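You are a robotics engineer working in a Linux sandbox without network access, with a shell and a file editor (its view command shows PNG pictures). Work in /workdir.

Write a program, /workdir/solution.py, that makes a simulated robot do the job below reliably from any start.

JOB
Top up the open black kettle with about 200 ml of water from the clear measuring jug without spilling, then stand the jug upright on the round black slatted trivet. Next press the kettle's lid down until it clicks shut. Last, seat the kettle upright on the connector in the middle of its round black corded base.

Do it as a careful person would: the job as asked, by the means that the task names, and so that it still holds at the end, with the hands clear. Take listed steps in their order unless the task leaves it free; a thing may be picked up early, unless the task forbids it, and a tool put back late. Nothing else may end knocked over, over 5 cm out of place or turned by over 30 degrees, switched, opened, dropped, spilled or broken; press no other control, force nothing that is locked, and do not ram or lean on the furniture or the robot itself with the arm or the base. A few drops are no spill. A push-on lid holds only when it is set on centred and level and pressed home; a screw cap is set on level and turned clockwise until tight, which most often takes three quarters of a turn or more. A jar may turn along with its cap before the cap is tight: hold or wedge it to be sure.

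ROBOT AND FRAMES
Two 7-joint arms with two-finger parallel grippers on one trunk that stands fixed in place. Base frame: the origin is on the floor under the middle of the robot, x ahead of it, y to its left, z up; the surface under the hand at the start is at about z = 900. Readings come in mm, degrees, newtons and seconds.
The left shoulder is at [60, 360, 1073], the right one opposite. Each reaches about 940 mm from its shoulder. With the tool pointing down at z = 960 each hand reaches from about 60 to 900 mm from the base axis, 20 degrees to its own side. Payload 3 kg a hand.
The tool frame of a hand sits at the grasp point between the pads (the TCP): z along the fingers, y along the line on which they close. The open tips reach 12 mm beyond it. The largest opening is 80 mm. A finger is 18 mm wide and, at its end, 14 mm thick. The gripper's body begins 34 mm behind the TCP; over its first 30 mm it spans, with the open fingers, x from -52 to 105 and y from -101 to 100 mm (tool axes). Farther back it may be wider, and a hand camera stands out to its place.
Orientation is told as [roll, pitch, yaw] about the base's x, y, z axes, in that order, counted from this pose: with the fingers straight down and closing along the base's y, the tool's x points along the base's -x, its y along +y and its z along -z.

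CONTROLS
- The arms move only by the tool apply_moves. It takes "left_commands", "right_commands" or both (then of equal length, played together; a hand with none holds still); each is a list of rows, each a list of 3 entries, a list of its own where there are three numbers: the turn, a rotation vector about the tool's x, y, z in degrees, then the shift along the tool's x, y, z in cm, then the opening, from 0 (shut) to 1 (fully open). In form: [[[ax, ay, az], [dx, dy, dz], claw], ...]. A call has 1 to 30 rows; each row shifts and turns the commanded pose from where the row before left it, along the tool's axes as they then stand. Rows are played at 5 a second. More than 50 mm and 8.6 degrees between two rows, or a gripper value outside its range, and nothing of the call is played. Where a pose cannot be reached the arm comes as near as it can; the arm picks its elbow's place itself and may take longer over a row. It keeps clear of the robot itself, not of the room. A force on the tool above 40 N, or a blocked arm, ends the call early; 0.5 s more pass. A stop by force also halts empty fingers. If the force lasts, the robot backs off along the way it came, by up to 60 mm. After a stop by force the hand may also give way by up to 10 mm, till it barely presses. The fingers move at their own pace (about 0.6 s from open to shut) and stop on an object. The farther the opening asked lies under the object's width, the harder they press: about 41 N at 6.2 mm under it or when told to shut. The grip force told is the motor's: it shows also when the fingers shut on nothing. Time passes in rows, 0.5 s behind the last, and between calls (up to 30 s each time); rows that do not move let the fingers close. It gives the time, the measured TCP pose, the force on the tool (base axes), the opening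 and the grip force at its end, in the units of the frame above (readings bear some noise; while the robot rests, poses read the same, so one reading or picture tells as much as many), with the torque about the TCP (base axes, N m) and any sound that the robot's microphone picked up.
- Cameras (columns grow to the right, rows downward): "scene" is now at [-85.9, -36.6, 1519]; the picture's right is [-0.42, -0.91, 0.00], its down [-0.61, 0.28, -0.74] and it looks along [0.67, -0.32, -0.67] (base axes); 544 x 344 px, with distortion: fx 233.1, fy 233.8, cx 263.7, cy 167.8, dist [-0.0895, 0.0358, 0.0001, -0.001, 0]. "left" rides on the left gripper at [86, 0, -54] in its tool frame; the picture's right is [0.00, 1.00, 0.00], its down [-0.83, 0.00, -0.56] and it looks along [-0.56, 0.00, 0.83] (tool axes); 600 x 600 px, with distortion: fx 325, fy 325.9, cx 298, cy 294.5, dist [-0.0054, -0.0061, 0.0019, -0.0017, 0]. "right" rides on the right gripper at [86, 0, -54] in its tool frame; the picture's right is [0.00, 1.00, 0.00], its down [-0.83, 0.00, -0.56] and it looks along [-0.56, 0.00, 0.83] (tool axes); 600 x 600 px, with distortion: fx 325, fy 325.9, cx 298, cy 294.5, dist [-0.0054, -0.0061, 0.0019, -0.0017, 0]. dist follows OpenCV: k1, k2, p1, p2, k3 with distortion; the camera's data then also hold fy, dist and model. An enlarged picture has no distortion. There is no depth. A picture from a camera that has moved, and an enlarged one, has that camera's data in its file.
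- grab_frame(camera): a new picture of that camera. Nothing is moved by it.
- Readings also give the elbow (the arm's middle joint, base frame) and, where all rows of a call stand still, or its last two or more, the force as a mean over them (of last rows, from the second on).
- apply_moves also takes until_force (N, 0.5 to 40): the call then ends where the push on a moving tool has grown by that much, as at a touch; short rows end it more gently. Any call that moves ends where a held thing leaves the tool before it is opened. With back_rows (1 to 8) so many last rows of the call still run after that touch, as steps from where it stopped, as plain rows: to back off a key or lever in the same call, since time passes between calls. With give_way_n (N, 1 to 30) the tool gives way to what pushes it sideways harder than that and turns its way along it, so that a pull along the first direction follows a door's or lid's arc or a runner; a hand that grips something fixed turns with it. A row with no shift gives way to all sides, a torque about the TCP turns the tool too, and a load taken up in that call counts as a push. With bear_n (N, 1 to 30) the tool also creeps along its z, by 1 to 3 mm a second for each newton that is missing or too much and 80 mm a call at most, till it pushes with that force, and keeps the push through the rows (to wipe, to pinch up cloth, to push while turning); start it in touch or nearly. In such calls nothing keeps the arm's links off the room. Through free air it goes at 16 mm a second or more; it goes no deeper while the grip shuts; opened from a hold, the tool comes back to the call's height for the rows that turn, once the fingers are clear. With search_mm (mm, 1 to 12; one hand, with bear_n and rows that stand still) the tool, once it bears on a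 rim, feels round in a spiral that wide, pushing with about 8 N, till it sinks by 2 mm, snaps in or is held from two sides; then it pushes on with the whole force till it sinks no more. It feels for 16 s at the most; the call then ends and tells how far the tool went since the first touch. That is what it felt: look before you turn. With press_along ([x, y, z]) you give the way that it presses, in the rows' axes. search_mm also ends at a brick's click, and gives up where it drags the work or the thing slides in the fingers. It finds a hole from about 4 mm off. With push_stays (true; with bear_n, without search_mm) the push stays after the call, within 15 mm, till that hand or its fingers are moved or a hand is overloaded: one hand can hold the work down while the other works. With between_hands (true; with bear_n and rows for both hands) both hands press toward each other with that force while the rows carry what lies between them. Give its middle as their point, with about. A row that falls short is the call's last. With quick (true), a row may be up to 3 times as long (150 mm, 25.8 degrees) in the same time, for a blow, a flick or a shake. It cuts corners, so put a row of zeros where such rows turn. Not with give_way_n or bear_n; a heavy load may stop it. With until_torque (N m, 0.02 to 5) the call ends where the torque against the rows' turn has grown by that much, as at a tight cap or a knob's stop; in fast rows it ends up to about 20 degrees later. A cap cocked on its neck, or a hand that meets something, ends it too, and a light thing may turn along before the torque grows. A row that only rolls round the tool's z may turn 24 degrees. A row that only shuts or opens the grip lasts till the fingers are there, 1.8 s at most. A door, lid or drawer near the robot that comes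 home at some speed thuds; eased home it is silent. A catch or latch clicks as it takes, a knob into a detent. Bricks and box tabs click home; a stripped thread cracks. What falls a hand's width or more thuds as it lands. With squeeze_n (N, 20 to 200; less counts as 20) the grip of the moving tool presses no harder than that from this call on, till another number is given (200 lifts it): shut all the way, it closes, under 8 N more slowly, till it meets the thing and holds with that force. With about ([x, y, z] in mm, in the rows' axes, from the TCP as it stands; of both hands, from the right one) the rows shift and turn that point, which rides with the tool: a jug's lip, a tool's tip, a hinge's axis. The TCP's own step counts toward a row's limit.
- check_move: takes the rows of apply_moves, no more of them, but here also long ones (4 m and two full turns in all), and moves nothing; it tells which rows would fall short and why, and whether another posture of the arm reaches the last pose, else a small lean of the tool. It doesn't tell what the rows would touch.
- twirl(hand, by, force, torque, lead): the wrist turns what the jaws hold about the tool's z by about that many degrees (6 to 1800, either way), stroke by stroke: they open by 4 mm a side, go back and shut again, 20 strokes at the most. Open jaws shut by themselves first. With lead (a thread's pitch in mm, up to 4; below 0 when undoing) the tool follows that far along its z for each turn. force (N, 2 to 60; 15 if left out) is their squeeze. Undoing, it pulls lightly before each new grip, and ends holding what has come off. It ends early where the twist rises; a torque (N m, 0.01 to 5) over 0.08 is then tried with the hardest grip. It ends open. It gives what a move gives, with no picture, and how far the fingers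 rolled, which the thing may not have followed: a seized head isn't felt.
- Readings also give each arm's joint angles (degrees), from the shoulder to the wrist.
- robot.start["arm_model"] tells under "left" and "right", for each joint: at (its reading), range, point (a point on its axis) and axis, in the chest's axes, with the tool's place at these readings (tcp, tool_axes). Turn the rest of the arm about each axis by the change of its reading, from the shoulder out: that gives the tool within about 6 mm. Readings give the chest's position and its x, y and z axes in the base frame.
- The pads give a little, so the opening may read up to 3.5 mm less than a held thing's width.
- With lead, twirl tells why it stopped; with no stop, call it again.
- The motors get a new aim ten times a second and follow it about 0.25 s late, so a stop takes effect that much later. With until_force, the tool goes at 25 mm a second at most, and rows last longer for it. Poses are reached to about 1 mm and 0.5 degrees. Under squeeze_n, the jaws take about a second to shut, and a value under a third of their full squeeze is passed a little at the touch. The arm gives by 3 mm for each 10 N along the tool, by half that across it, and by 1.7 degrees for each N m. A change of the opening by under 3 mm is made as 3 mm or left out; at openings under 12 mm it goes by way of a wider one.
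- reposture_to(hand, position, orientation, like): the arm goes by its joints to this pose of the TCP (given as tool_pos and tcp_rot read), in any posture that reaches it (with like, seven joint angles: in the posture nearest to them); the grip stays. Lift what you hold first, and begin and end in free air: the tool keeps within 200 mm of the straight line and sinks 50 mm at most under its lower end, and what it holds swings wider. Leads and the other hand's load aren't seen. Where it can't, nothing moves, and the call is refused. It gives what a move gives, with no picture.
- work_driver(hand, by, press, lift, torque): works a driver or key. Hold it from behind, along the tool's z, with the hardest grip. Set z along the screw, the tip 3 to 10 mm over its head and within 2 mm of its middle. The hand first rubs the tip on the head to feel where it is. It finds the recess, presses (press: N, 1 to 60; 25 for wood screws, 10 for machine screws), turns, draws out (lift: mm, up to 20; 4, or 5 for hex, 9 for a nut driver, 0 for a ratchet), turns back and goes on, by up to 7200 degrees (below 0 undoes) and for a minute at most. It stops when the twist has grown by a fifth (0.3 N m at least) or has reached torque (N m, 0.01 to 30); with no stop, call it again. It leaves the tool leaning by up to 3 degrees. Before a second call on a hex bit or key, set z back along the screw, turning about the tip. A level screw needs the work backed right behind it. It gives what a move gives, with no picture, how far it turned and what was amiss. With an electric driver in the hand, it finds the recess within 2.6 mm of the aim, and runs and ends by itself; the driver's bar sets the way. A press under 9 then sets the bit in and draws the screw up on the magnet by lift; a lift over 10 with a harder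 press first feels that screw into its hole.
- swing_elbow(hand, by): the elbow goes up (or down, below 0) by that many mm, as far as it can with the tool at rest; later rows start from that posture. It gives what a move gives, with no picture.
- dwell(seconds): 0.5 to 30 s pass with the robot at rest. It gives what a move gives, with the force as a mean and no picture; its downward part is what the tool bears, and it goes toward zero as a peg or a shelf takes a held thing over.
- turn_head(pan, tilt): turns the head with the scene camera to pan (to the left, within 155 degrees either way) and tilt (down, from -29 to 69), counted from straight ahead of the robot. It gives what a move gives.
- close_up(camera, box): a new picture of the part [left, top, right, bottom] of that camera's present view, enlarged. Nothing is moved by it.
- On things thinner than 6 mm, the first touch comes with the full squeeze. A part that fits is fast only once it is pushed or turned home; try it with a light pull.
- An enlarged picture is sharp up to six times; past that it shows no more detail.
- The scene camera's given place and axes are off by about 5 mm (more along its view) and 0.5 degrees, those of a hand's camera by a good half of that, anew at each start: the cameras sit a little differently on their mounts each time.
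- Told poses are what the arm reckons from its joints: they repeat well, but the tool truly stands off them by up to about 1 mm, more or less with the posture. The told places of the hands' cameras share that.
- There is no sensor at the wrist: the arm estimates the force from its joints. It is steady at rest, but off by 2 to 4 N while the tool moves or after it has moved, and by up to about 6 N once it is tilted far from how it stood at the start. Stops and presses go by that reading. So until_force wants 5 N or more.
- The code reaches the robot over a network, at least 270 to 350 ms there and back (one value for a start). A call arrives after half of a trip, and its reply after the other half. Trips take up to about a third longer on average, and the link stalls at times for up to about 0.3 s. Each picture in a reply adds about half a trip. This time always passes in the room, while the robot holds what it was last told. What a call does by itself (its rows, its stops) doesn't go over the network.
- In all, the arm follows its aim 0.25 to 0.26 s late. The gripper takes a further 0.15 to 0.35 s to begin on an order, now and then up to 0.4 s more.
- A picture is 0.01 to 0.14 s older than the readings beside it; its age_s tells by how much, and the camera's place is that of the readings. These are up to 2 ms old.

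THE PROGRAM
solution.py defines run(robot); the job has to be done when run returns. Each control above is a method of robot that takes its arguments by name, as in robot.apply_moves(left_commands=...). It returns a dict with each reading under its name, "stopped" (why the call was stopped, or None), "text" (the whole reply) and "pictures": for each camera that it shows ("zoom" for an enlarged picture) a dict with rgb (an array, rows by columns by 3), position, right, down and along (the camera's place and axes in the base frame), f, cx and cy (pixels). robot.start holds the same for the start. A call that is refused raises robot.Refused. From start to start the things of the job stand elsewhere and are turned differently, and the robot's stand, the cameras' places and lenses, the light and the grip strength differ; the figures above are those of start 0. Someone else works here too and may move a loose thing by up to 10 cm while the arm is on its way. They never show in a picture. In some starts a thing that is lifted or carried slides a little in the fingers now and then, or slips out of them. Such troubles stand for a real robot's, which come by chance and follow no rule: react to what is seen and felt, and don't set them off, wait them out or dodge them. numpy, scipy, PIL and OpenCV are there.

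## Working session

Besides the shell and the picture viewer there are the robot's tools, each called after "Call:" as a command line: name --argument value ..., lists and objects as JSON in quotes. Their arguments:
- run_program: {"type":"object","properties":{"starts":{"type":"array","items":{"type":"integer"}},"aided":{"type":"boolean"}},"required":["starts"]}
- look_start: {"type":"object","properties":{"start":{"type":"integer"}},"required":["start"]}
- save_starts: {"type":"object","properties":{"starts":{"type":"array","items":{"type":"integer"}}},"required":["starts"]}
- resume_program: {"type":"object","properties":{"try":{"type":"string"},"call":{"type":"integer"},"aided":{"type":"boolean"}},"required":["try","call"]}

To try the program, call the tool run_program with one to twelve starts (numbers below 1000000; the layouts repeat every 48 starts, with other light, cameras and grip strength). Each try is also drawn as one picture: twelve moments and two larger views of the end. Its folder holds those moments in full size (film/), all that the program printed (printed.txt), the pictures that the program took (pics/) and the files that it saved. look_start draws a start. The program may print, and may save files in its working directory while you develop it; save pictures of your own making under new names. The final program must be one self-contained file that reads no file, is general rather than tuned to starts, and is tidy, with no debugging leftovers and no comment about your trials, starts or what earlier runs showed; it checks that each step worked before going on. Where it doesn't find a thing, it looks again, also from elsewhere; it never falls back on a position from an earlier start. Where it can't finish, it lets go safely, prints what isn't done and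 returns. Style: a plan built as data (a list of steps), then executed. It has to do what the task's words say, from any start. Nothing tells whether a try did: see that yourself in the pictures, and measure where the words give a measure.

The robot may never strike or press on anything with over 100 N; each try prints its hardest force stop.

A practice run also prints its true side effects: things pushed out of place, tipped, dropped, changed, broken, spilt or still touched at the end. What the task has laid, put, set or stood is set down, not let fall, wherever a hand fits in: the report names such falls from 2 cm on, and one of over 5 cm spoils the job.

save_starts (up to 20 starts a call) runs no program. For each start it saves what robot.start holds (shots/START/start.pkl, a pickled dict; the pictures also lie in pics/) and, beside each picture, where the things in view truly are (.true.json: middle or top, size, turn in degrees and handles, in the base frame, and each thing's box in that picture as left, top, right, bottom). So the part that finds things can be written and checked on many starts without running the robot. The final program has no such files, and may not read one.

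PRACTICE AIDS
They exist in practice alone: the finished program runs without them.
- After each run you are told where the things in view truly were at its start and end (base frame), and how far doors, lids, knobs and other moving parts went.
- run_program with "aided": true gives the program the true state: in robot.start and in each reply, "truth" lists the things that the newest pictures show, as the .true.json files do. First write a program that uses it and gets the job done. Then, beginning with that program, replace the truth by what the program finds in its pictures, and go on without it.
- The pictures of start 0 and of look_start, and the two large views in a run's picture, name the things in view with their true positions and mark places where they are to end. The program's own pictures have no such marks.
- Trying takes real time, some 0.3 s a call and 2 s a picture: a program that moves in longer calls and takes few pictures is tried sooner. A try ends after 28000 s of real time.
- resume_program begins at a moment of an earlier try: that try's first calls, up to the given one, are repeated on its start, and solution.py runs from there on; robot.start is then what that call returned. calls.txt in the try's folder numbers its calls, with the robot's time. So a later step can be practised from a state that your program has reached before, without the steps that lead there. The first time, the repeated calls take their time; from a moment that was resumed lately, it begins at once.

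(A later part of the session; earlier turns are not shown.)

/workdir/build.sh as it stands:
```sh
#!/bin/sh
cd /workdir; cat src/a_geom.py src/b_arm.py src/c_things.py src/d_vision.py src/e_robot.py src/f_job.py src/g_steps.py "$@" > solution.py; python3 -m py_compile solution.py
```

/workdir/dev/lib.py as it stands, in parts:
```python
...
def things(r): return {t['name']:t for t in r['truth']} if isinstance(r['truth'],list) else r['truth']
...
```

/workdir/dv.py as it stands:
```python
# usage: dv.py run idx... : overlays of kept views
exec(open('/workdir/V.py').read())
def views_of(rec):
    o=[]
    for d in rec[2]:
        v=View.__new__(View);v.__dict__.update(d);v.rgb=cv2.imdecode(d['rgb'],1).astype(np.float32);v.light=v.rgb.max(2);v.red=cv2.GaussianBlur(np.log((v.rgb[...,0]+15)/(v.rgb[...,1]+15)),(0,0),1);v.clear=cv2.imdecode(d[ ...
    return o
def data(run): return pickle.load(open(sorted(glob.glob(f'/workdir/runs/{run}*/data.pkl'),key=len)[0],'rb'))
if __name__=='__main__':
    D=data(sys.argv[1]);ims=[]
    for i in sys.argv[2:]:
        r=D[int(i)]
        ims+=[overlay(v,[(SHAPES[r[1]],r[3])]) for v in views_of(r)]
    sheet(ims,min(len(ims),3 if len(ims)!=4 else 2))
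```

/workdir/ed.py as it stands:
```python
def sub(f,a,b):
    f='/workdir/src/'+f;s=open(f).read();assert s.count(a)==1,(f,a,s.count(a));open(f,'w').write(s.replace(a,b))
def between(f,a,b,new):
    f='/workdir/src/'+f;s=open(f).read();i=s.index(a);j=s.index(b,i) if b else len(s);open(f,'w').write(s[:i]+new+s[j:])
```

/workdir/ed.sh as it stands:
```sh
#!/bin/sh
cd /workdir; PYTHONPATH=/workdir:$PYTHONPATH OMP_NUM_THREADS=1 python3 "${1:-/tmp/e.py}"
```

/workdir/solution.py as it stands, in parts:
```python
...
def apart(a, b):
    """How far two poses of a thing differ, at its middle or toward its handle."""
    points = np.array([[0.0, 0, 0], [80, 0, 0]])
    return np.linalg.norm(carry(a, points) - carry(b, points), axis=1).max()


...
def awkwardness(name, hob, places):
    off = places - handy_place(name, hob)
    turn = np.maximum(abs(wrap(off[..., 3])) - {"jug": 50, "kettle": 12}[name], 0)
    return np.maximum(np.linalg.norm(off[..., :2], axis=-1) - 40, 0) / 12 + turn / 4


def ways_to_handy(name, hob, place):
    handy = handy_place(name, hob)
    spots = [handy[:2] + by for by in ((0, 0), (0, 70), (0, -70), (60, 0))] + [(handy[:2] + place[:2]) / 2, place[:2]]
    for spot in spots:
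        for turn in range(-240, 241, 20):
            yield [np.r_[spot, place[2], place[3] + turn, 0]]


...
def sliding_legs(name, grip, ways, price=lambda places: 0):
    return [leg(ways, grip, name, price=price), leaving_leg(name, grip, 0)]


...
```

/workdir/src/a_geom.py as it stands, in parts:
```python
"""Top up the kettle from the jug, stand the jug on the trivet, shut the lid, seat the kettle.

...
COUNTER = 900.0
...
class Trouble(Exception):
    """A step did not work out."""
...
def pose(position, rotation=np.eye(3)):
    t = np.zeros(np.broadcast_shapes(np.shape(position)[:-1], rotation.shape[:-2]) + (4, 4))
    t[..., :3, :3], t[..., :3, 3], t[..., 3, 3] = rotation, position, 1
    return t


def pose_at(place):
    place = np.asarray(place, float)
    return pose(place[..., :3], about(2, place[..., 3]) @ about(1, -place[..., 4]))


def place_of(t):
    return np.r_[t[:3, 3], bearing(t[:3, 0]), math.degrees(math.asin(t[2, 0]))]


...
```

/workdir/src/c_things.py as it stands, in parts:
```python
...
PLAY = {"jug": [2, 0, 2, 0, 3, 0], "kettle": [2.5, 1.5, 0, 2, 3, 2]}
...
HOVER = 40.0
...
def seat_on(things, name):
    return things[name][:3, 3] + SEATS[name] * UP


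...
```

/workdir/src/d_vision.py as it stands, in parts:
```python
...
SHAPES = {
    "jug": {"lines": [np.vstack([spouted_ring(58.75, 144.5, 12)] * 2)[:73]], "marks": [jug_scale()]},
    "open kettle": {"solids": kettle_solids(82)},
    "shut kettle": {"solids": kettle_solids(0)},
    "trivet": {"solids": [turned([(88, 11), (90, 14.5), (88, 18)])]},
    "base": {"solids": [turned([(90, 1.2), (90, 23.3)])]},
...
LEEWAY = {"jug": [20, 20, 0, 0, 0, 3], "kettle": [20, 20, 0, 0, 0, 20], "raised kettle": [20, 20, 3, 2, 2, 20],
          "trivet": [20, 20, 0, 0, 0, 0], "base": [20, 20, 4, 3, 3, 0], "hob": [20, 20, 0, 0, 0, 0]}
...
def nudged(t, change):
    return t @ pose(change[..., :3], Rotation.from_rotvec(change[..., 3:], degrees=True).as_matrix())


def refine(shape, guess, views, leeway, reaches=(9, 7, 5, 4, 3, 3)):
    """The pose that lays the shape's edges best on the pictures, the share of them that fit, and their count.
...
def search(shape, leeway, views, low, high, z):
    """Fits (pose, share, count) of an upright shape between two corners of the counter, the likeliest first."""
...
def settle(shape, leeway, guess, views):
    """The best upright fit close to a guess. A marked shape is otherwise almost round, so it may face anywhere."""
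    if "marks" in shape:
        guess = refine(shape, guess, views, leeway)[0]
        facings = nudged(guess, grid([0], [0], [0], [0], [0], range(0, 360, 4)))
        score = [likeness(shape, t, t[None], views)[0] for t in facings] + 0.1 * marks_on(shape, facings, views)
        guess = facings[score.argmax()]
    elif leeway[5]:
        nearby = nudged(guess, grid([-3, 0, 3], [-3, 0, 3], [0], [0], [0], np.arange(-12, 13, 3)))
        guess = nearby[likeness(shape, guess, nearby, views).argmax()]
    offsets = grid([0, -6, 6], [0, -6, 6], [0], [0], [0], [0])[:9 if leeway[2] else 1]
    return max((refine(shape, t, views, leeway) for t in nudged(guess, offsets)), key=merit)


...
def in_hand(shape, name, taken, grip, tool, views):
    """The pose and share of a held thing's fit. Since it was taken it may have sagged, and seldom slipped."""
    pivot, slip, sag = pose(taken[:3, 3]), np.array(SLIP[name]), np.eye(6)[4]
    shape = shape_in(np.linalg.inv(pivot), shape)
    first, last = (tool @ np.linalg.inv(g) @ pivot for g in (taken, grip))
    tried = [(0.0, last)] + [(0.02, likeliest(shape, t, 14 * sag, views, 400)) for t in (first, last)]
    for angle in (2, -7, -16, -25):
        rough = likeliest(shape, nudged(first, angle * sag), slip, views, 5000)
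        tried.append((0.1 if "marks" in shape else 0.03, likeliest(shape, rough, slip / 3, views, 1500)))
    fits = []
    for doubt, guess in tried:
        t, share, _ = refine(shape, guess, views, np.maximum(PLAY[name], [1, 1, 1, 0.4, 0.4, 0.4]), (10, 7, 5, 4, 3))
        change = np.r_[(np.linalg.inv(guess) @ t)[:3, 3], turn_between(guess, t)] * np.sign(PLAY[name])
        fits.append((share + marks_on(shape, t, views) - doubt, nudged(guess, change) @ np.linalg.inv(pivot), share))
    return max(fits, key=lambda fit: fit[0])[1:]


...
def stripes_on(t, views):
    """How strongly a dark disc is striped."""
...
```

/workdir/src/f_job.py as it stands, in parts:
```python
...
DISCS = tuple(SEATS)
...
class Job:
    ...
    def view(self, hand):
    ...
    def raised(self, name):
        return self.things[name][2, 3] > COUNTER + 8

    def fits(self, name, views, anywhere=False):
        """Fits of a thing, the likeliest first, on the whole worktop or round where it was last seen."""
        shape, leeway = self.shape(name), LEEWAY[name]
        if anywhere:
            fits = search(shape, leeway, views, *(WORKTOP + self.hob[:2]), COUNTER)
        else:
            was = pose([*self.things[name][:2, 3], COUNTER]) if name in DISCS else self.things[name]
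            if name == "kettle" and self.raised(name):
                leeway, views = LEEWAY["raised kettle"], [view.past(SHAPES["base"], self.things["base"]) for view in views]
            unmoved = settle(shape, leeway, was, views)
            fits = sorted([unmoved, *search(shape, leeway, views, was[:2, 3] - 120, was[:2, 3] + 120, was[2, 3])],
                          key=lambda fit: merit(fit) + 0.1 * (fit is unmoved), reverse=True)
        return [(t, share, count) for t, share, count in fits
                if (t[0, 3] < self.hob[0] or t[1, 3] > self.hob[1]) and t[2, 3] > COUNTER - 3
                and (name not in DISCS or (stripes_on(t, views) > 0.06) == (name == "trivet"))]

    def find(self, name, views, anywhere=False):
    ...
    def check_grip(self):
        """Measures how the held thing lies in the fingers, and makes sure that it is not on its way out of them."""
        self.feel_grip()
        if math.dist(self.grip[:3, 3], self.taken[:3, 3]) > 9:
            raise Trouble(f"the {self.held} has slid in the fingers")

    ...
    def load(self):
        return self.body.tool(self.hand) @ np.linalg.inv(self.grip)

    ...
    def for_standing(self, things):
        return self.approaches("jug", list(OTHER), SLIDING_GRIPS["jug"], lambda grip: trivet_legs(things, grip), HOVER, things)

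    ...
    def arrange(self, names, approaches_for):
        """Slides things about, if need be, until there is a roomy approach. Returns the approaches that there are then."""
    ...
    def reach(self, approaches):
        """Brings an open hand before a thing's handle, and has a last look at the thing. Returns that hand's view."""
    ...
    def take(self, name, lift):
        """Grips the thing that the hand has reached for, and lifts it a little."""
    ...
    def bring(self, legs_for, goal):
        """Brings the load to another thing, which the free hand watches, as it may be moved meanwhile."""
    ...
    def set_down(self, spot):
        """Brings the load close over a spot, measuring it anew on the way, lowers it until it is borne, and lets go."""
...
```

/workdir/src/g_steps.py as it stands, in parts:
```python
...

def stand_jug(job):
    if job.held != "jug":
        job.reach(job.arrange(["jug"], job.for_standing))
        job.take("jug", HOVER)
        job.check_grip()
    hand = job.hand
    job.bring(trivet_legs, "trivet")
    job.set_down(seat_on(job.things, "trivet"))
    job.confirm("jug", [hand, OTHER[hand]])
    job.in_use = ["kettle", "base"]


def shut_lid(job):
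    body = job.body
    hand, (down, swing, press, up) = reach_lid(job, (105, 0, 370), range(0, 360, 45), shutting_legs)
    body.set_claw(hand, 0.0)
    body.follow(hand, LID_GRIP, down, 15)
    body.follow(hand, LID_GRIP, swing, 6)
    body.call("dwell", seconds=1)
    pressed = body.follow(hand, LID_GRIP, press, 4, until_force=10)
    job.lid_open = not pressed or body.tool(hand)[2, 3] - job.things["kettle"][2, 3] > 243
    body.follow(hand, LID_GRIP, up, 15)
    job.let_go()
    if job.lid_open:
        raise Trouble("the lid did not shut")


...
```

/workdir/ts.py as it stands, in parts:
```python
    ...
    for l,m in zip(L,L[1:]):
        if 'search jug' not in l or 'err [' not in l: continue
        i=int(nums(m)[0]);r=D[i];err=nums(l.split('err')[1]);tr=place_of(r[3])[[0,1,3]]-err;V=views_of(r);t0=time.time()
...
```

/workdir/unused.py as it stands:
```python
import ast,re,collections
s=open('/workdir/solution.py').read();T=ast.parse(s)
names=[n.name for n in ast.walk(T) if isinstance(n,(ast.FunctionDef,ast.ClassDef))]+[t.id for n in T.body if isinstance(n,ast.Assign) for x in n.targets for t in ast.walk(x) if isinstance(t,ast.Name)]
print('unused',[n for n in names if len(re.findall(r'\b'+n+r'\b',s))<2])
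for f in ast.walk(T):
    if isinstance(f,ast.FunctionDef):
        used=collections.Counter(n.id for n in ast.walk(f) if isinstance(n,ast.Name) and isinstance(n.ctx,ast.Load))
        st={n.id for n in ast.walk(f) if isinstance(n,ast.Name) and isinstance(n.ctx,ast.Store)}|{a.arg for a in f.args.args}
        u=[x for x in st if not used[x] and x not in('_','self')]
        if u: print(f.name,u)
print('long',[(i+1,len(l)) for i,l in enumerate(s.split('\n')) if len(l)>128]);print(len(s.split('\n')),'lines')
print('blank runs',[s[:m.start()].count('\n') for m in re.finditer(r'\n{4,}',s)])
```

View /workdir/v/m.png

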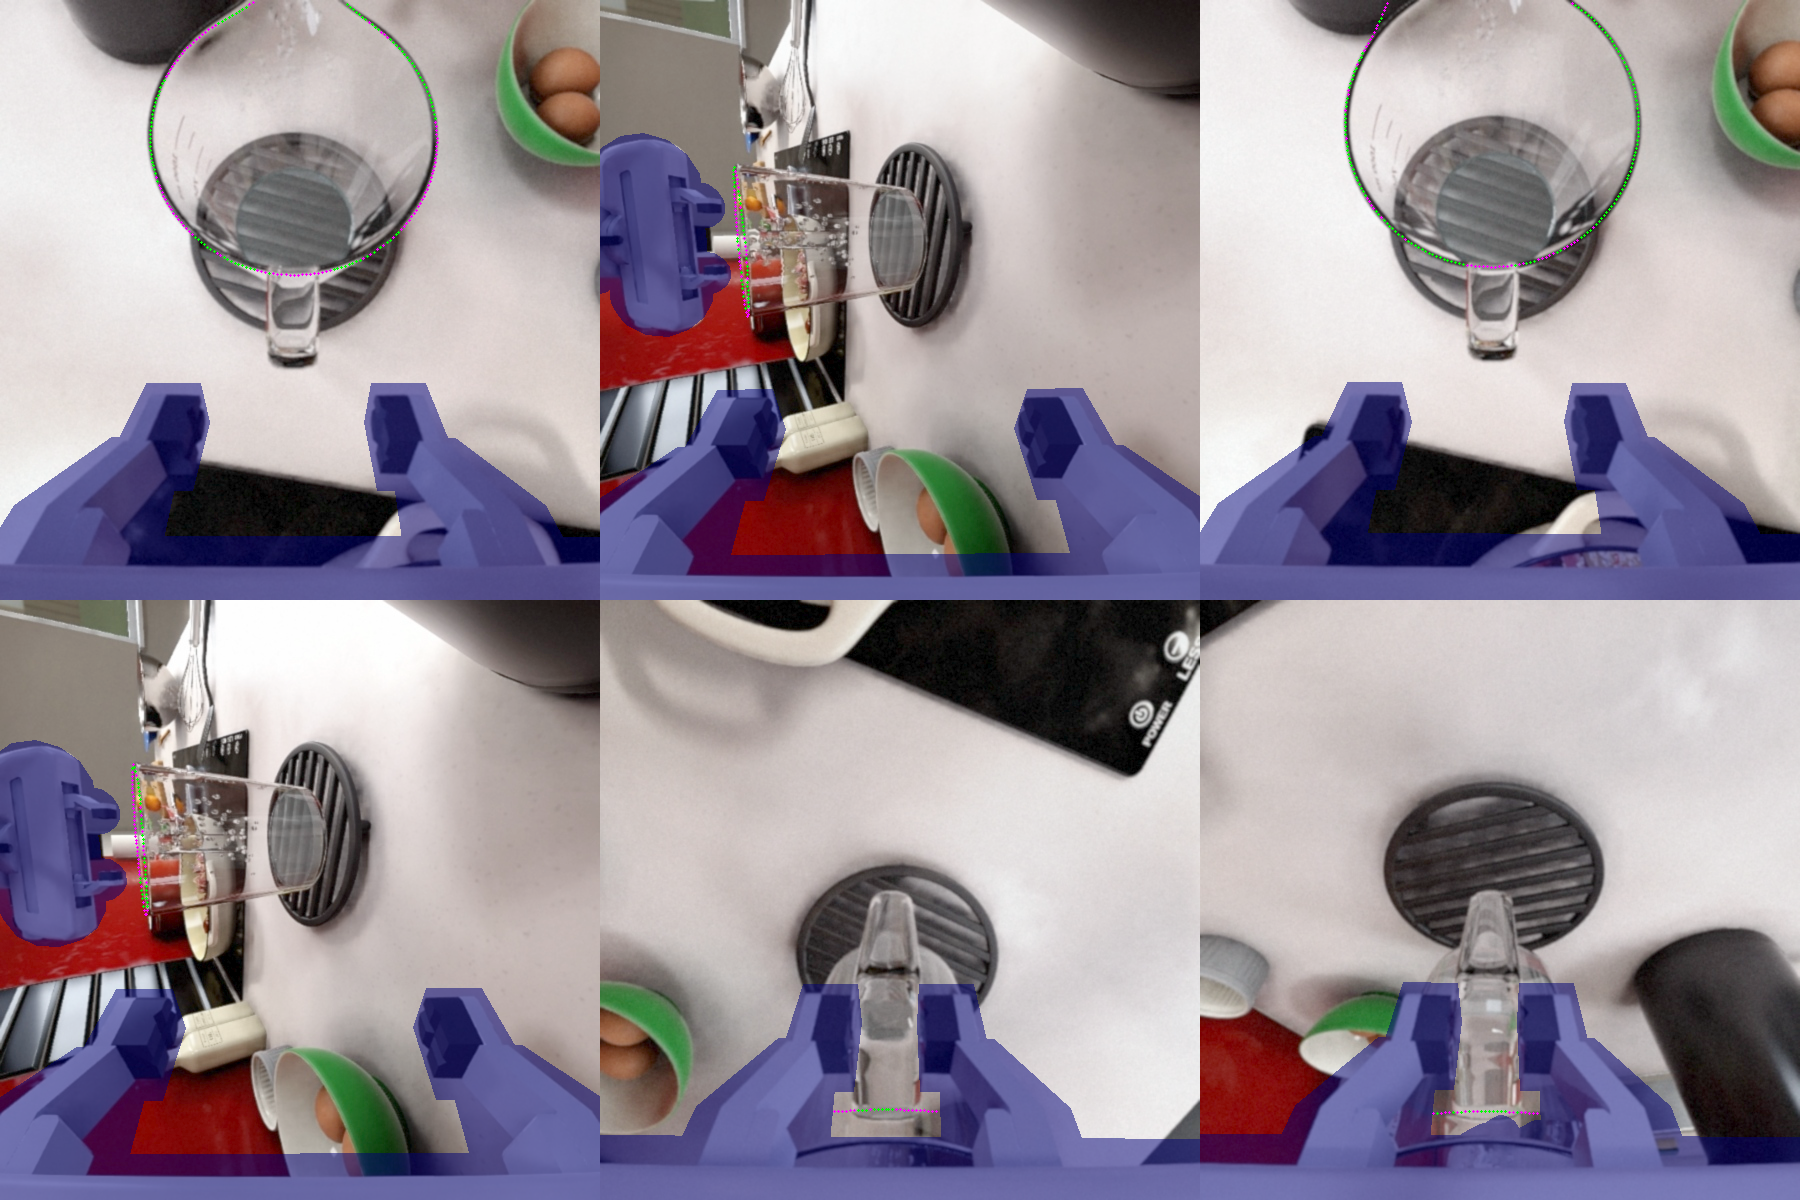

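```bash
cd /workdir; cat > /tmp/t1.py <<'E'
import sys;sys.argv=['x']
exec(open('/workdir/dv.py').read().split("if __name__")[0])
D=data('047_start216')
for i,was in((20,[672.2,-192.9,919.6,-80.7,0]),(31,[672,-190.8,919.6,-77.4,0]),(25,[673.4,-192,919.6,-84.4,0])):
  V=views_of(D[i]);sh=SHAPES['jug']
  for vs in (V,V[:1]):
    for dz in (0,-1.6):
      w=pose_at(np.array(was)+[0,0,dz,0,0])
      t,s,c=settle(sh,LEEWAY['jug'],w,vs);t2,s2,c2=refine(sh,w,vs,LEEWAY['jug']);t3,s3,c3=refine(sh,w,vs,[20,20,3,0,0,3])
      print(i,len(vs),place_of(t),round(s,2),c,'| plain',place_of(t2),round(s2,2),'| z',place_of(t3),round(s3,2))
E
python3 /tmp/t1.py
```

```text
20 2 [ 673.2 -192.9  919.6   93.6    0. ] 0.64 285 | plain [ 673.2 -192.9  919.6  -80.2   -0. ] 0.64 | z [ 673.2 -192.3  918.8  -81.3   -0. ] 0.65
20 2 [ 673.3 -192.2  918.   -83.    -0. ] 0.67 270 | plain [ 673.3 -192.3  918.   -83.3   -0. ] 0.67 | z [ 673.2 -192.3  918.8  -81.3   -0. ] 0.64
20 1 [ 673.2 -192.9  919.6  -81.     0. ] 0.71 194 | plain [ 673.2 -192.9  919.6  -79.9    0. ] 0.7 | z [ 673.2 -192.3  918.8  -81.3   -0. ] 0.71
20 1 [ 673.3 -192.2  918.   -82.9   -0. ] 0.74 193 | plain [ 673.3 -192.3  918.   -83.5   -0. ] 0.75 | z [ 673.2 -192.3  918.7  -81.3   -0. ] 0.72
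31 2 [ 673.4 -191.3  919.6  -57.8   -0. ] 0.69 261 | plain [ 673.7 -191.4  919.6  -79.7   -0. ] 0.68 | z [ 673.4 -190.5  918.7  -77.5   -0. ] 0.66
31 2 [ 673.2 -189.5  918.   -50.2   -0. ] 0.68 257 | plain [ 673.2 -189.6  918.   -77.    -0. ] 0.68 | z [ 673.4 -190.4  918.6  -77.3   -0. ] 0.65
31 1 [ 673.7 -191.5  919.6  -73.8   -0. ] 0.8 187 | plain [ 673.7 -191.4  919.6  -79.6   -0. ] 0.77 | z [ 673.4 -190.6  918.7  -77.2   -0. ] 0.72
31 1 [ 673.2 -189.5  918.   -77.6    0. ] 0.78 184 | plain [ 673.2 -189.5  918.   -77.5    0. ] 0.79 | z [ 673.4 -190.6  918.7  -77.4   -0. ] 0.72
25 1 [ 673.3 -193.2  919.6  -82.5    0. ] 0.77 194 | plain [ 673.3 -193.2  919.6  -82.1    0. ] 0.72 | z [ 673.  -192.6  918.6  -83.2   -0. ] 0.8
25 1 [ 672.8 -191.8  918.   -80.7   -0. ] 0.68 190 | plain [ 672.9 -192.1  918.   -83.8   -0. ] 0.73 | z [ 673.  -192.6  918.6  -83.3   -0. ] 0.8
25 1 [ 673.3 -193.2  919.6  -82.5    0. ] 0.77 194 | plain [ 673.3 -193.2  919.6  -82.1    0. ] 0.72 | z [ 673.  -192.6  918.6  -83.2   -0. ] 0.8
25 1 [ 672.8 -191.8  918.   -80.7   -0. ] 0.68 190 | plain [ 672.9 -192.1  918.   -83.8   -0. ] 0.73 | z [ 673.  -192.6  918.6  -83.3   -0. ] 0.8
```

```bash
cd /workdir; cat > /tmp/t2.py <<'E'
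import sys;sys.argv=['x']
exec(open('/workdir/dv.py').read().split("if __name__")[0])
import re
for run in sorted(glob.glob('/workdir/runs/047_*')+glob.glob('/workdir/runs/039_*')):
  if not run[-1].isdigit(): continue
  try: D=pickle.load(open(run+'/data.pkl','rb'))
  except Exception: continue
  fin=[l for l in open(run+'/log.txt') if 'seated' in l]
  fin=re.search(r'base (\[.*?\])',fin[-1]).group(1) if fin else ''
  for i,r in enumerate(D):
    if r[0]=='search' and r[1]=='base':
      V=views_of(r);t=r[3]
      f,s,c=refine(SHAPES['base'],pose([*t[:2,3],COUNTER]),V,LEEWAY['trivet'])
      print(run[-12:],i,len(V),t[:3,3],'flat',f[:2,3],round(s,2),c,'stripes %.3f'%stripes_on(f,V),'final',fin)
  cs=[]
  for r in D:
    if r[0]=='hand': cs.append((r[1][0],refine(SHAPES[r[1]],r[3],views_of(r),[1,1,1,1,1,1],(3,))[2]))
  print('   counts',min([c for n,c in cs if n=='j'],default=0),min([c for n,c in cs if n!='j'],default=0))
E
python3 /tmp/t2.py
```

```text
039_start144 4 2 [799.8 190.6 902.6] flat [802.2 190.8] 0.97 91 stripes 0.006 final [803.6 194.9 900.5]
039_start144 19 2 [799.  190.8 903.8] flat [802.6 191.7] 0.99 109 stripes 0.007 final [803.6 194.9 900.5]
039_start144 36 1 [802.9 191.3 900.5] flat [803.2 191.2] 0.95 136 stripes 0.006 final [803.6 194.9 900.5]
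   counts 241 297
039_start146 4 2 [ 532.2 -109.   896.2] flat [ 532.8 -107.3] 0.68 146 stripes 0.095 final [887.8 297.8 899.3]
039_start146 10 2 [882.1 296.6 904.2] flat [887.2 298.1] 0.92 103 stripes 0.008 final [887.8 297.8 899.3]
039_start146 16 2 [882.2 296.6 904.2] flat [887.4 297.6] 0.9 101 stripes 0.008 final [887.8 297.8 899.3]
039_start146 22 2 [881.3 296.2 904.6] flat [887.2 298. ] 0.9 103 stripes 0.009 final [887.8 297.8 899.3]
039_start146 28 2 [882.1 296.8 904.2] flat [887.1 298.2] 0.95 103 stripes 0.008 final [887.8 297.8 899.3]
039_start146 45 1 [888.9 296.2 899.3] flat [888.6 296.2] 0.92 71 stripes 0.009 final [887.8 297.8 899.3]
   counts 177 231
039_start147 4 2 [830.3 253.3 900. ] flat [830.7 253.5] 1.0 92 stripes 0.006 final [831.9 256.1 899.5]
039_start147 23 1 [830.7 253.8 899.6] flat [830.4 253.9] 0.96 137 stripes 0.007 final [831.9 256.1 899.5]
   counts 279 172
039_start148 4 2 [ 611.3 -226.8  899.3] flat [ 606.3 -225.7] 0.8 140 stripes 0.173 final [755.9 234.5 899.6]
039_start148 23 1 [756.  234.4 899.6] flat [755.9 234.3] 0.98 139 stripes 0.007 final [755.9 234.5 899.6]
   counts 260 270
039_start149 4 2 [ 704.5 -244.8  898.5] flat [ 709.  -243.5] 0.68 113 stripes 0.162 final [942.6 288.1 902. ]
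039_start149 10 2 [941.6 281.4 901.1] flat [942.5 281.5] 0.94 80 stripes 0.008 final [942.6 288.1 902. ]
039_start149 16 2 [940.8 281.3 901.4] flat [942.6 281.4] 0.89 80 stripes 0.009 final [942.6 288.1 902. ]
039_start149 22 2 [940.8 281.4 901. ] flat [942.3 281.6] 0.94 81 stripes 0.009 final [942.6 288.1 902. ]
039_start149 39 1 [942.5 283.3 901.9] flat [942.9 283.1] 0.95 103 stripes 0.010 final [942.6 288.1 902. ]
   counts 243 47
039_start151 4 2 [759.4 290.8 905.5] flat [764.1 291.3] 0.91 106 stripes 0.008 final [763.3 295.  900.9]
039_start151 23 1 [764.3 294.2 900.8] flat [764.8 294.1] 0.96 133 stripes 0.007 final [763.3 295.  900.9]
   counts 255 252
039_start152 4 2 [ 494.  -214.5  894.5] flat [ 494.8 -215.8] 0.62 152 stripes 0.195 final [728.4 238.9 899.2]
039_start152 23 1 [728.2 239.  899.2] flat [728. 239.] 0.98 141 stripes 0.009 final [728.4 238.9 899.2]
   counts 249 255
039_start153 4 2 [ 552.5 -262.9  896.6] flat [ 553.6 -264.8] 0.55 146 stripes 0.271 final [771.5 176.  900.8]
039_start153 10 2 [771.7 174.9 901.1] flat [772.6 175.1] 0.87 93 stripes 0.004 final [771.5 176.  900.8]
039_start153 17 2 [771.1 175.  902.3] flat [772.8 175.5] 0.88 115 stripes 0.004 final [771.5 176.  900.8]
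039_start153 22 2 [771.5 175.2 901.8] flat [772.8 175.6] 0.89 116 stripes 0.004 final [771.5 176.  900.8]
039_start153 39 1 [773.  177.1 900.9] flat [773. 177.] 0.97 142 stripes 0.011 final [771.5 176.  900.8]
   counts 206 167
039_start170 4 2 [ 661.1 -189.7  898.3] flat [ 664.3 -190.3] 0.65 117 stripes 0.147 final [930.4 325.2 899.3]
039_start170 21 1 [933.  326.1 899.2] flat [932.1 326.2] 1.0 102 stripes 0.014 final [930.4 325.2 899.3]
   counts 251 124
039_start176 4 2 [ 588.2 -186.4  896. ] flat [ 590.4 -186.7] 0.63 142 stripes 0.221 final [656.6 234.5 900.3]
039_start176 18 2 [661.1 234.1 894.3] flat [658.2 232.4] 0.95 129 stripes 0.006 final [656.6 234.5 900.3]
039_start176 37 1 [660.5 237.6 900.2] flat [659.5 236.5] 0.89 142 stripes 0.016 final [656.6 234.5 900.3]
   counts 102 275
039_start177 4 2 [ 497.  -129.7  894.6] flat [ 497.9 -129.2] 0.7 153 stripes 0.291 final 
039_start177 10 2 [850.  295.9 898.6] flat [849.  294.8] 0.86 77 stripes 0.006 final 
039_start177 15 2 [850.3 295.6 898.7] flat [849.2 294.9] 0.85 81 stripes 0.006 final 
039_start177 20 2 [850.2 295.5 899. ] flat [849.3 294.9] 0.89 81 stripes 0.006 final 
039_start177 25 2 [850.  295.6 898.5] flat [849.2 294.8] 0.93 81 stripes 0.007 final 
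   counts 0 0
039_start180 4 2 [ 558.6 -154.5  895.7] flat [ 561.3 -153.8] 0.61 145 stripes 0.189 final [847.5 359.  898.9]
039_start180 23 1 [846.5 358.2 898.8] flat [846.2 358.3] 0.8 140 stripes 0.005 final [847.5 359.  898.9]
   counts 247 162
047_start198 4 2 [680.5 272.7 902.3] flat [682.1 273.7] 1.0 115 stripes 0.010 final [682.9 273.4 900.9]
047_start198 21 1 [683.5 273.3 900.8] flat [683.8 273.3] 0.99 139 stripes 0.008 final [682.9 273.4 900.9]
   counts 240 256
047_start202 4 2 [ 628.8 -208.1  899.8] flat [ 624.  -207.9] 0.83 132 stripes 0.150 final [931.  266.4 901. ]
047_start202 23 1 [930.9 267.3 901. ] flat [931.  267.4] 0.91 140 stripes 0.005 final [931.  266.4 901. ]
   counts 284 233
047_start203 4 2 [ 744.5 -247.3  895.3] flat [ 747.7 -247.8] 0.63 105 stripes 0.105 final [825.8 226.6 900.4]
047_start203 5 2 [ 741.2 -248.1  898.4] flat [ 745.4 -251.1] 0.65 107 stripes 0.091 final [825.8 226.6 900.4]
047_start203 6 2 [829.1 224.6 896.9] flat [827.  225.1] 0.88 91 stripes 0.010 final [825.8 226.6 900.4]
047_start203 10 2 [ 744.4 -247.   895.3] flat [ 747.3 -247.8] 0.64 105 stripes 0.109 final [825.8 226.6 900.4]
047_start203 11 2 [ 741.3 -248.5  898.3] flat [ 745.7 -251. ] 0.67 107 stripes 0.091 final [825.8 226.6 900.4]
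047_start203 12 2 [829.4 224.6 896.6] flat [827.  225.3] 0.89 94 stripes 0.009 final [825.8 226.6 900.4]
047_start203 16 2 [ 744.8 -247.1  894.9] flat [ 747.3 -247.9] 0.65 105 stripes 0.108 final [825.8 226.6 900.4]
047_start203 17 2 [ 741.3 -248.1  898.6] flat [ 745.6 -251.2] 0.67 107 stripes 0.095 final [825.8 226.6 900.4]
047_start203 18 2 [829.7 224.5 896.7] flat [827.1 224.9] 0.85 91 stripes 0.010 final [825.8 226.6 900.4]
047_start203 22 2 [ 744.9 -247.1  895. ] flat [ 747.4 -247.7] 0.64 106 stripes 0.109 final [825.8 226.6 900.4]
047_start203 23 2 [831.1 224.1 894.7] flat [827.4 225.5] 0.91 94 stripes 0.011 final [825.8 226.6 900.4]
047_start203 24 2 [829.3 224.7 897. ] flat [827.1 225.3] 0.89 92 stripes 0.010 final [825.8 226.6 900.4]
047_start203 28 2 [ 744.4 -246.7  895.2] flat [ 747.1 -247.5] 0.64 106 stripes 0.107 final [825.8 226.6 900.4]
047_start203 29 2 [ 741.3 -248.3  898.4] flat [ 745.8 -250.7] 0.69 107 stripes 0.093 final [825.8 226.6 900.4]
047_start203 30 2 [829.1 224.9 897.5] flat [827.  225.5] 0.9 92 stripes 0.010 final [825.8 226.6 900.4]
047_start203 34 2 [832.7 225.2 893. ] flat [826.3 225.3] 0.85 93 stripes 0.009 final [825.8 226.6 900.4]
047_start203 51 1 [827.9 226.3 900.4] flat [827.5 226.8] 0.94 101 stripes 0.007 final [825.8 226.6 900.4]
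   counts 234 175
047_start204 4 2 [ 592.9 -225.1  899.1] flat [ 595.  -225.1] 0.56 142 stripes 0.257 final [860.2 292.1 899.9]
047_start204 23 1 [858.9 292.7 899.8] flat [857.9 292.6] 0.78 140 stripes 0.008 final [860.2 292.1 899.9]
   counts 243 257
047_start206 4 2 [ 734.4 -298.8  898.2] flat [ 739.6 -298.5] 0.52 113 stripes 0.182 final [794.3 154.2 900.1]
047_start206 21 1 [792.3 152.1 900.1] flat [792.5 152.1] 0.93 140 stripes 0.004 final [794.3 154.2 900.1]
   counts 235 270
047_start209 4 2 [626.6   3.  898.4] flat [627.3   2.2] 0.71 123 stripes 0.192 final [867.8 407.4 906.2]
047_start209 21 1 [867.4 408.  906.1] flat [868.1 409.7] 0.68 132 stripes 0.012 final [867.8 407.4 906.2]
   counts 156 199
047_start216 4 2 [ 676.2 -192.8  894.9] flat [ 678.7 -193.6] 0.66 118 stripes 0.310 final 
047_start216 5 2 [ 675.3 -194.9  895.8] flat [ 677.5 -195.6] 0.58 118 stripes 0.150 final 
047_start216 24 2 [957.7 292.9 896. ] flat [960.9 293.6] 0.8 91 stripes 0.007 final 
047_start216 35 2 [958.9 289.3 895.2] flat [960.9 293.2] 0.89 91 stripes 0.007 final 
047_start216 47 2 [958.  292.  895.2] flat [960.8 293.7] 0.78 92 stripes 0.008 final 
047_start216 54 2 [955.7 292.3 896.2] flat [960.8 293.2] 0.85 92 stripes 0.006 final 
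   counts 27 0
047_start225 4 2 [ 492.9 -130.   895.7] flat [ 493.8 -128.3] 0.73 151 stripes 0.203 final [844.8 293.6 902. ]
047_start225 26 1 [848.7 293.6 901.7] flat [848.8 293.8] 0.89 139 stripes 0.006 final [844.8 293.6 902. ]
   counts 175 229
047_start226 4 2 [719.7 287.  903.5] flat [721.2 287.3] 0.87 113 stripes 0.010 final [716.5 286.6 903.9]
047_start226 23 1 [720.9 287.7 904. ] flat [721.  286.9] 0.78 139 stripes 0.013 final [716.5 286.6 903.9]
   counts 209 252
047_start229 4 2 [723.8 -73.1 898.8] flat [728.2 -73.3] 0.71 104 stripes 0.218 final [1055.7  441.5  899. ]
047_start229 24 1 [1054.9  441.5  896.9] flat [1053.2  441.3] 0.86 139 stripes 0.006 final [1055.7  441.5  899. ]
047_start229 26 2 [1061.1  441.2  898.9] flat [1056.5  439.5] 0.93 42 stripes 0.000 final [1055.7  441.5  899. ]
   counts 268 233
```

```bash
cd /workdir; cat > /tmp/e.py <<'E'
from ed import *
sub('d_vision.py','''    return max((refine(shape, t, views, leeway) for t in nudged(guess, offsets)), key=merit)
''','''    fit = max((refine(shape, t, views, leeway) for t in nudged(guess, offsets)), key=merit)
    x, y, z, yaw, _ = place_of(fit[0])
    if z < COUNTER - 0.1:
        return refine(shape, pose_at([x, y, COUNTER, yaw, 0]), views, np.multiply(leeway, [1, 1, 0, 0, 0, 1]))
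    return fit
''')
sub('d_vision.py','''        t, share, _ = refine(shape, guess, views, np.maximum(PLAY[name], [1, 1, 1, 0.4, 0.4, 0.4]), (10, 7, 5, 4, 3))
''','''        t, share, count = refine(shape, guess, views, np.maximum(PLAY[name], [1, 1, 1, 0.4, 0.4, 0.4]), (10, 7, 5, 4, 3))
        share *= count > 40
''')
sub('f_job.py','''        return [(t, share, count) for t, share, count in fits
                if (t[0, 3] < self.hob[0] or t[1, 3] > self.hob[1]) and t[2, 3] > COUNTER - 3
                and (name not in DISCS or (stripes_on(t, views) > 0.06) == (name == "trivet"))]
''','''        return [fit for fit in fits if self.may_be(name, fit[0], views)]

    def may_be(self, name, t, views):
        """Tells a thing from the dark hob, and the base from the trivet."""
        if t[0, 3] > self.hob[0] and t[1, 3] < self.hob[1]:
            return False
        if name == "base" and "trivet" in self.things and math.dist(t[:2, 3], self.things["trivet"][:2, 3]) < 90:
            return False
        return name not in DISCS or (stripes_on(t, views) > 0.06) == (name == "trivet")
''')
sub('f_job.py','''SLIDING_GRIPS["jug"], lambda grip: trivet_legs''','''POURING_GRIPS, lambda grip: trivet_legs''')
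between('g_steps.py','def stand_jug(job):','def shut_lid','''def jug_on_trivet(job):
    return job.raised("jug") and math.dist(job.things["jug"][:2, 3], job.things["trivet"][:2, 3]) < 30


def stand_jug(job):
    if not job.held and not jug_on_trivet(job):
        job.reach(job.arrange(["jug"], job.for_standing))
        job.take("jug", HOVER)
        job.check_grip()
    if job.held:
        hand = job.hand
        job.bring(trivet_legs, "trivet")
        job.set_down(seat_on(job.things, "trivet"))
        job.things["jug"], share, _ = refine(SHAPES["jug"], job.things["jug"], [job.view(hand)], LEEWAY["jug"])
        if share < 0.5 or not jug_on_trivet(job):
            raise Trouble("the jug is not seen standing on the trivet")
    job.in_use = ["kettle", "base"]


''')
E
./ed.sh; sed -n '/^def jug_on_trivet/,/^def shut_lid/p' src/g_steps.py; python3 unused.py
```

```text
def jug_on_trivet(job):
    return job.raised("jug") and math.dist(job.things["jug"][:2, 3], job.things["trivet"][:2, 3]) < 30


def stand_jug(job):
    if not job.held and not jug_on_trivet(job):
        job.reach(job.arrange(["jug"], job.for_standing))
        job.take("jug", HOVER)
        job.check_grip()
    if job.held:
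        hand = job.hand
        job.bring(trivet_legs, "trivet")
        job.set_down(seat_on(job.things, "trivet"))
        job.things["jug"], share, _ = refine(SHAPES["jug"], job.things["jug"], [job.view(hand)], LEEWAY["jug"])
        if share < 0.5 or not jug_on_trivet(job):
            raise Trouble("the jug is not seen standing on the trivet")
    job.in_use = ["kettle", "base"]


def shut_lid(job):
unused ['_water']
f_search ['lee']
f_hand ['last', 'nm']
f_water ['t', 'v']
long [(245, 130), (1206, 129), (1560, 135), (1569, 210), (1571, 189), (1585, 234), (1589, 166), (1592, 232), (1596, 185), (1597, 135), (1607, 175), (1610, 146), (1613, 130), (1614, 206)]
1633 lines
blank runs []
```

```bash
cd /workdir; cat > /tmp/t3.py <<'E'
import sys;sys.argv=['x']
exec(open('/workdir/dv.py').read().split("if __name__")[0])
import re
for run in sorted(glob.glob('/workdir/runs/047_*')+glob.glob('/workdir/runs/039_*')+glob.glob('/workdir/runs/033_*')):
  if not run[-1].isdigit(): continue
  try: D=pickle.load(open(run+'/data.pkl','rb'))
  except Exception: continue
  L=open(run+'/log.txt').read().split('\n')
  on=False
  for k,l in enumerate(L):
    if l.startswith('=='): on='stand the jug' in l
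    if on and l.startswith('  let go [') and 'search jug' in L[k+1]:
      was=np.array(l[l.index('[')+1:l.index(']')].split(),float);was[4]=0
      i=int(re.search(r'#(\d+)',L[k+2]).group(1));V=views_of(D[i])
      t,s,c=refine(SHAPES['jug'],pose_at(was),V[:1],LEEWAY['jug'])
      print(run[-12:],was,place_of(t)-was,round(s,2),c)
E
python3 /tmp/t3.py
```

```text
047_start198 [ 549.4 -141.   919.   111.4    0. ] [-0.6  0.4 -0.  -2.3  0. ] 0.77 178
047_start202 [ 628.  -208.9  916.6  149.     0. ] [-0.8  0.8  0.   3.  -0. ] 0.85 197
047_start203 [ 738.  -247.8  920.2  113.9    0. ] [-0.8 -0.3 -0.  -0.3 -0. ] 0.38 191
047_start204 [ 592.6 -225.1  919.7  121.     0. ] [-0.6  1.  -0.   0.5 -0. ] 0.5 186
047_start206 [ 731.8 -298.8  919.7  125.4    0. ] [-0.6 -1.5  0.   0.4  0. ] 0.61 174
047_start209 [625.3   4.6 919.5 -32.3   0. ] [ 0.7 -0.4 -0.   3.1  0. ] 0.92 198
047_start216 [ 672.2 -192.9  919.6  -80.7    0. ] [ 1.   0.  -0.   0.8  0. ] 0.7 194
047_start216 [ 672.  -190.8  919.6  -77.4    0. ] [ 1.7 -0.6 -0.  -2.2 -0. ] 0.77 186
047_start216 [ 672.  -192.1  915.5 -110.4    0. ] [0.8 4.4 0.  0.5 0. ] 0.13 85
047_start225 [ 492.6 -130.4  920.3  -51.9    0. ] [-0.8  2.  -0.  -2.1  0. ] 0.74 182
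047_start226 [ 657.  -261.9  919.8  104.9    0. ] [-1.1 -1.8 -0.   0.8  0. ] 0.54 179
047_start229 [ 722.5  -73.3  918.6 -123.3    0. ] [-0.6 -1.6  0.  -0.5 -0. ] 0.88 198
```

```bash
cd /workdir; sed -i "s/LEEWAY\['jug'\])/[20,20,3,1,1,3])/" /tmp/t3.py; python3 /tmp/t3.py; sed -n '245p;1206p' solution.py
```

```text
047_start198 [ 549.4 -141.   919.   111.4    0. ] [-0.8 -0.9 -0.9  0.  -0.3] 0.77 177
047_start202 [ 628.  -208.9  916.6  149.     0. ] [ 1.7  2.  -0.4  2.1 -0.6] 0.88 197
047_start203 [ 738.  -247.8  920.2  113.9    0. ] [ 4.4 -4.5 -2.9  0.2 -1.9] 0.59 188
047_start204 [ 592.6 -225.1  919.7  121.     0. ] [ 3.1 -2.8 -2.3  1.1 -1.3] 0.74 182
047_start206 [ 731.8 -298.8  919.7  125.4    0. ] [ 2.6  0.6 -2.4 -0.3 -0. ] 0.75 173
047_start209 [625.3   4.6 919.5 -32.3   0. ] [ 1.9 -0.2 -0.9 -0.1  0.3] 0.97 198
047_start216 [ 672.2 -192.9  919.6  -80.7    0. ] [ 0.6  1.7 -0.9  0.2 -0.5] 0.71 194
047_start216 [ 672.  -190.8  919.6  -77.4    0. ] [ 2.2 -1.3 -0.8 -0.3  0.9] 0.75 185
047_start216 [ 672.  -192.1  915.5 -110.4    0. ] [ 2.2  4.  -0.9  0.3  0.3] 0.11 85
047_start225 [ 492.6 -130.4  920.3  -51.9    0. ] [ 0.4  1.3 -1.5  0.5  0.6] 0.87 181
047_start226 [ 657.  -261.9  919.8  104.9    0. ] [ 2.2 -3.4 -2.2  0.9 -0.4] 0.64 178
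047_start229 [ 722.5  -73.3  918.6 -123.3    0. ] [-0.2 -0.4  0.  -0.6 -0.6] 0.87 198
        rays = (eyes[:, None] + np.linspace(0.1, 0.95, 12)[:, None, None, None] * (outline - eyes[:, None])).transpose(1, 2, 0, 3)
            return sliding_legs(name, grip, lambda p: ways_to_handy(name, self.hob, p), lambda p: awkwardness(name, self.hob, p))
```

```bash
cd /workdir; cat > /tmp/e.py <<'E'
from ed import *
sub('g_steps.py','''        job.things["jug"], share, _ = refine(SHAPES["jug"], job.things["jug"], [job.view(hand)], LEEWAY["jug"])
        if share < 0.5 or not jug_on_trivet(job):
''','''        jug, share, _ = refine(SHAPES["jug"], job.things["jug"], [job.view(hand)], [20, 20, 3, 1, 1, 3])
        if share < 0.4 or apart(jug, job.things["jug"]) > 18:
''')
sub('b_arm.py','''        rays = (eyes[:, None] + np.linspace(0.1, 0.95, 12)[:, None, None, None] * (outline - eyes[:, None])).transpose(1, 2, 0, 3)
        rays = np.insert(rays, 3, 10, -1)
''','''        rays = eyes[:, None] + np.linspace(0.1, 0.95, 12)[:, None, None, None] * (outline - eyes[:, None])
        rays = np.insert(rays.transpose(1, 2, 0, 3), 3, 10, -1)
''')
sub('f_job.py','''            return sliding_legs(name, grip, lambda p: ways_to_handy(name, self.hob, p), lambda p: awkwardness(name, self.hob, p))
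''','''            return sliding_legs(name, grip, lambda p: ways_to_handy(name, self.hob, p),
                                lambda p: awkwardness(name, self.hob, p))
''')
E
./ed.sh; ./build.sh; python3 unused.py; ./build.sh src/z_debug.py; python3 -c "import ast;ast.parse(open('solution.py').read())"
```

```text
unused ['run']
long []
1568 lines
blank runs []
```

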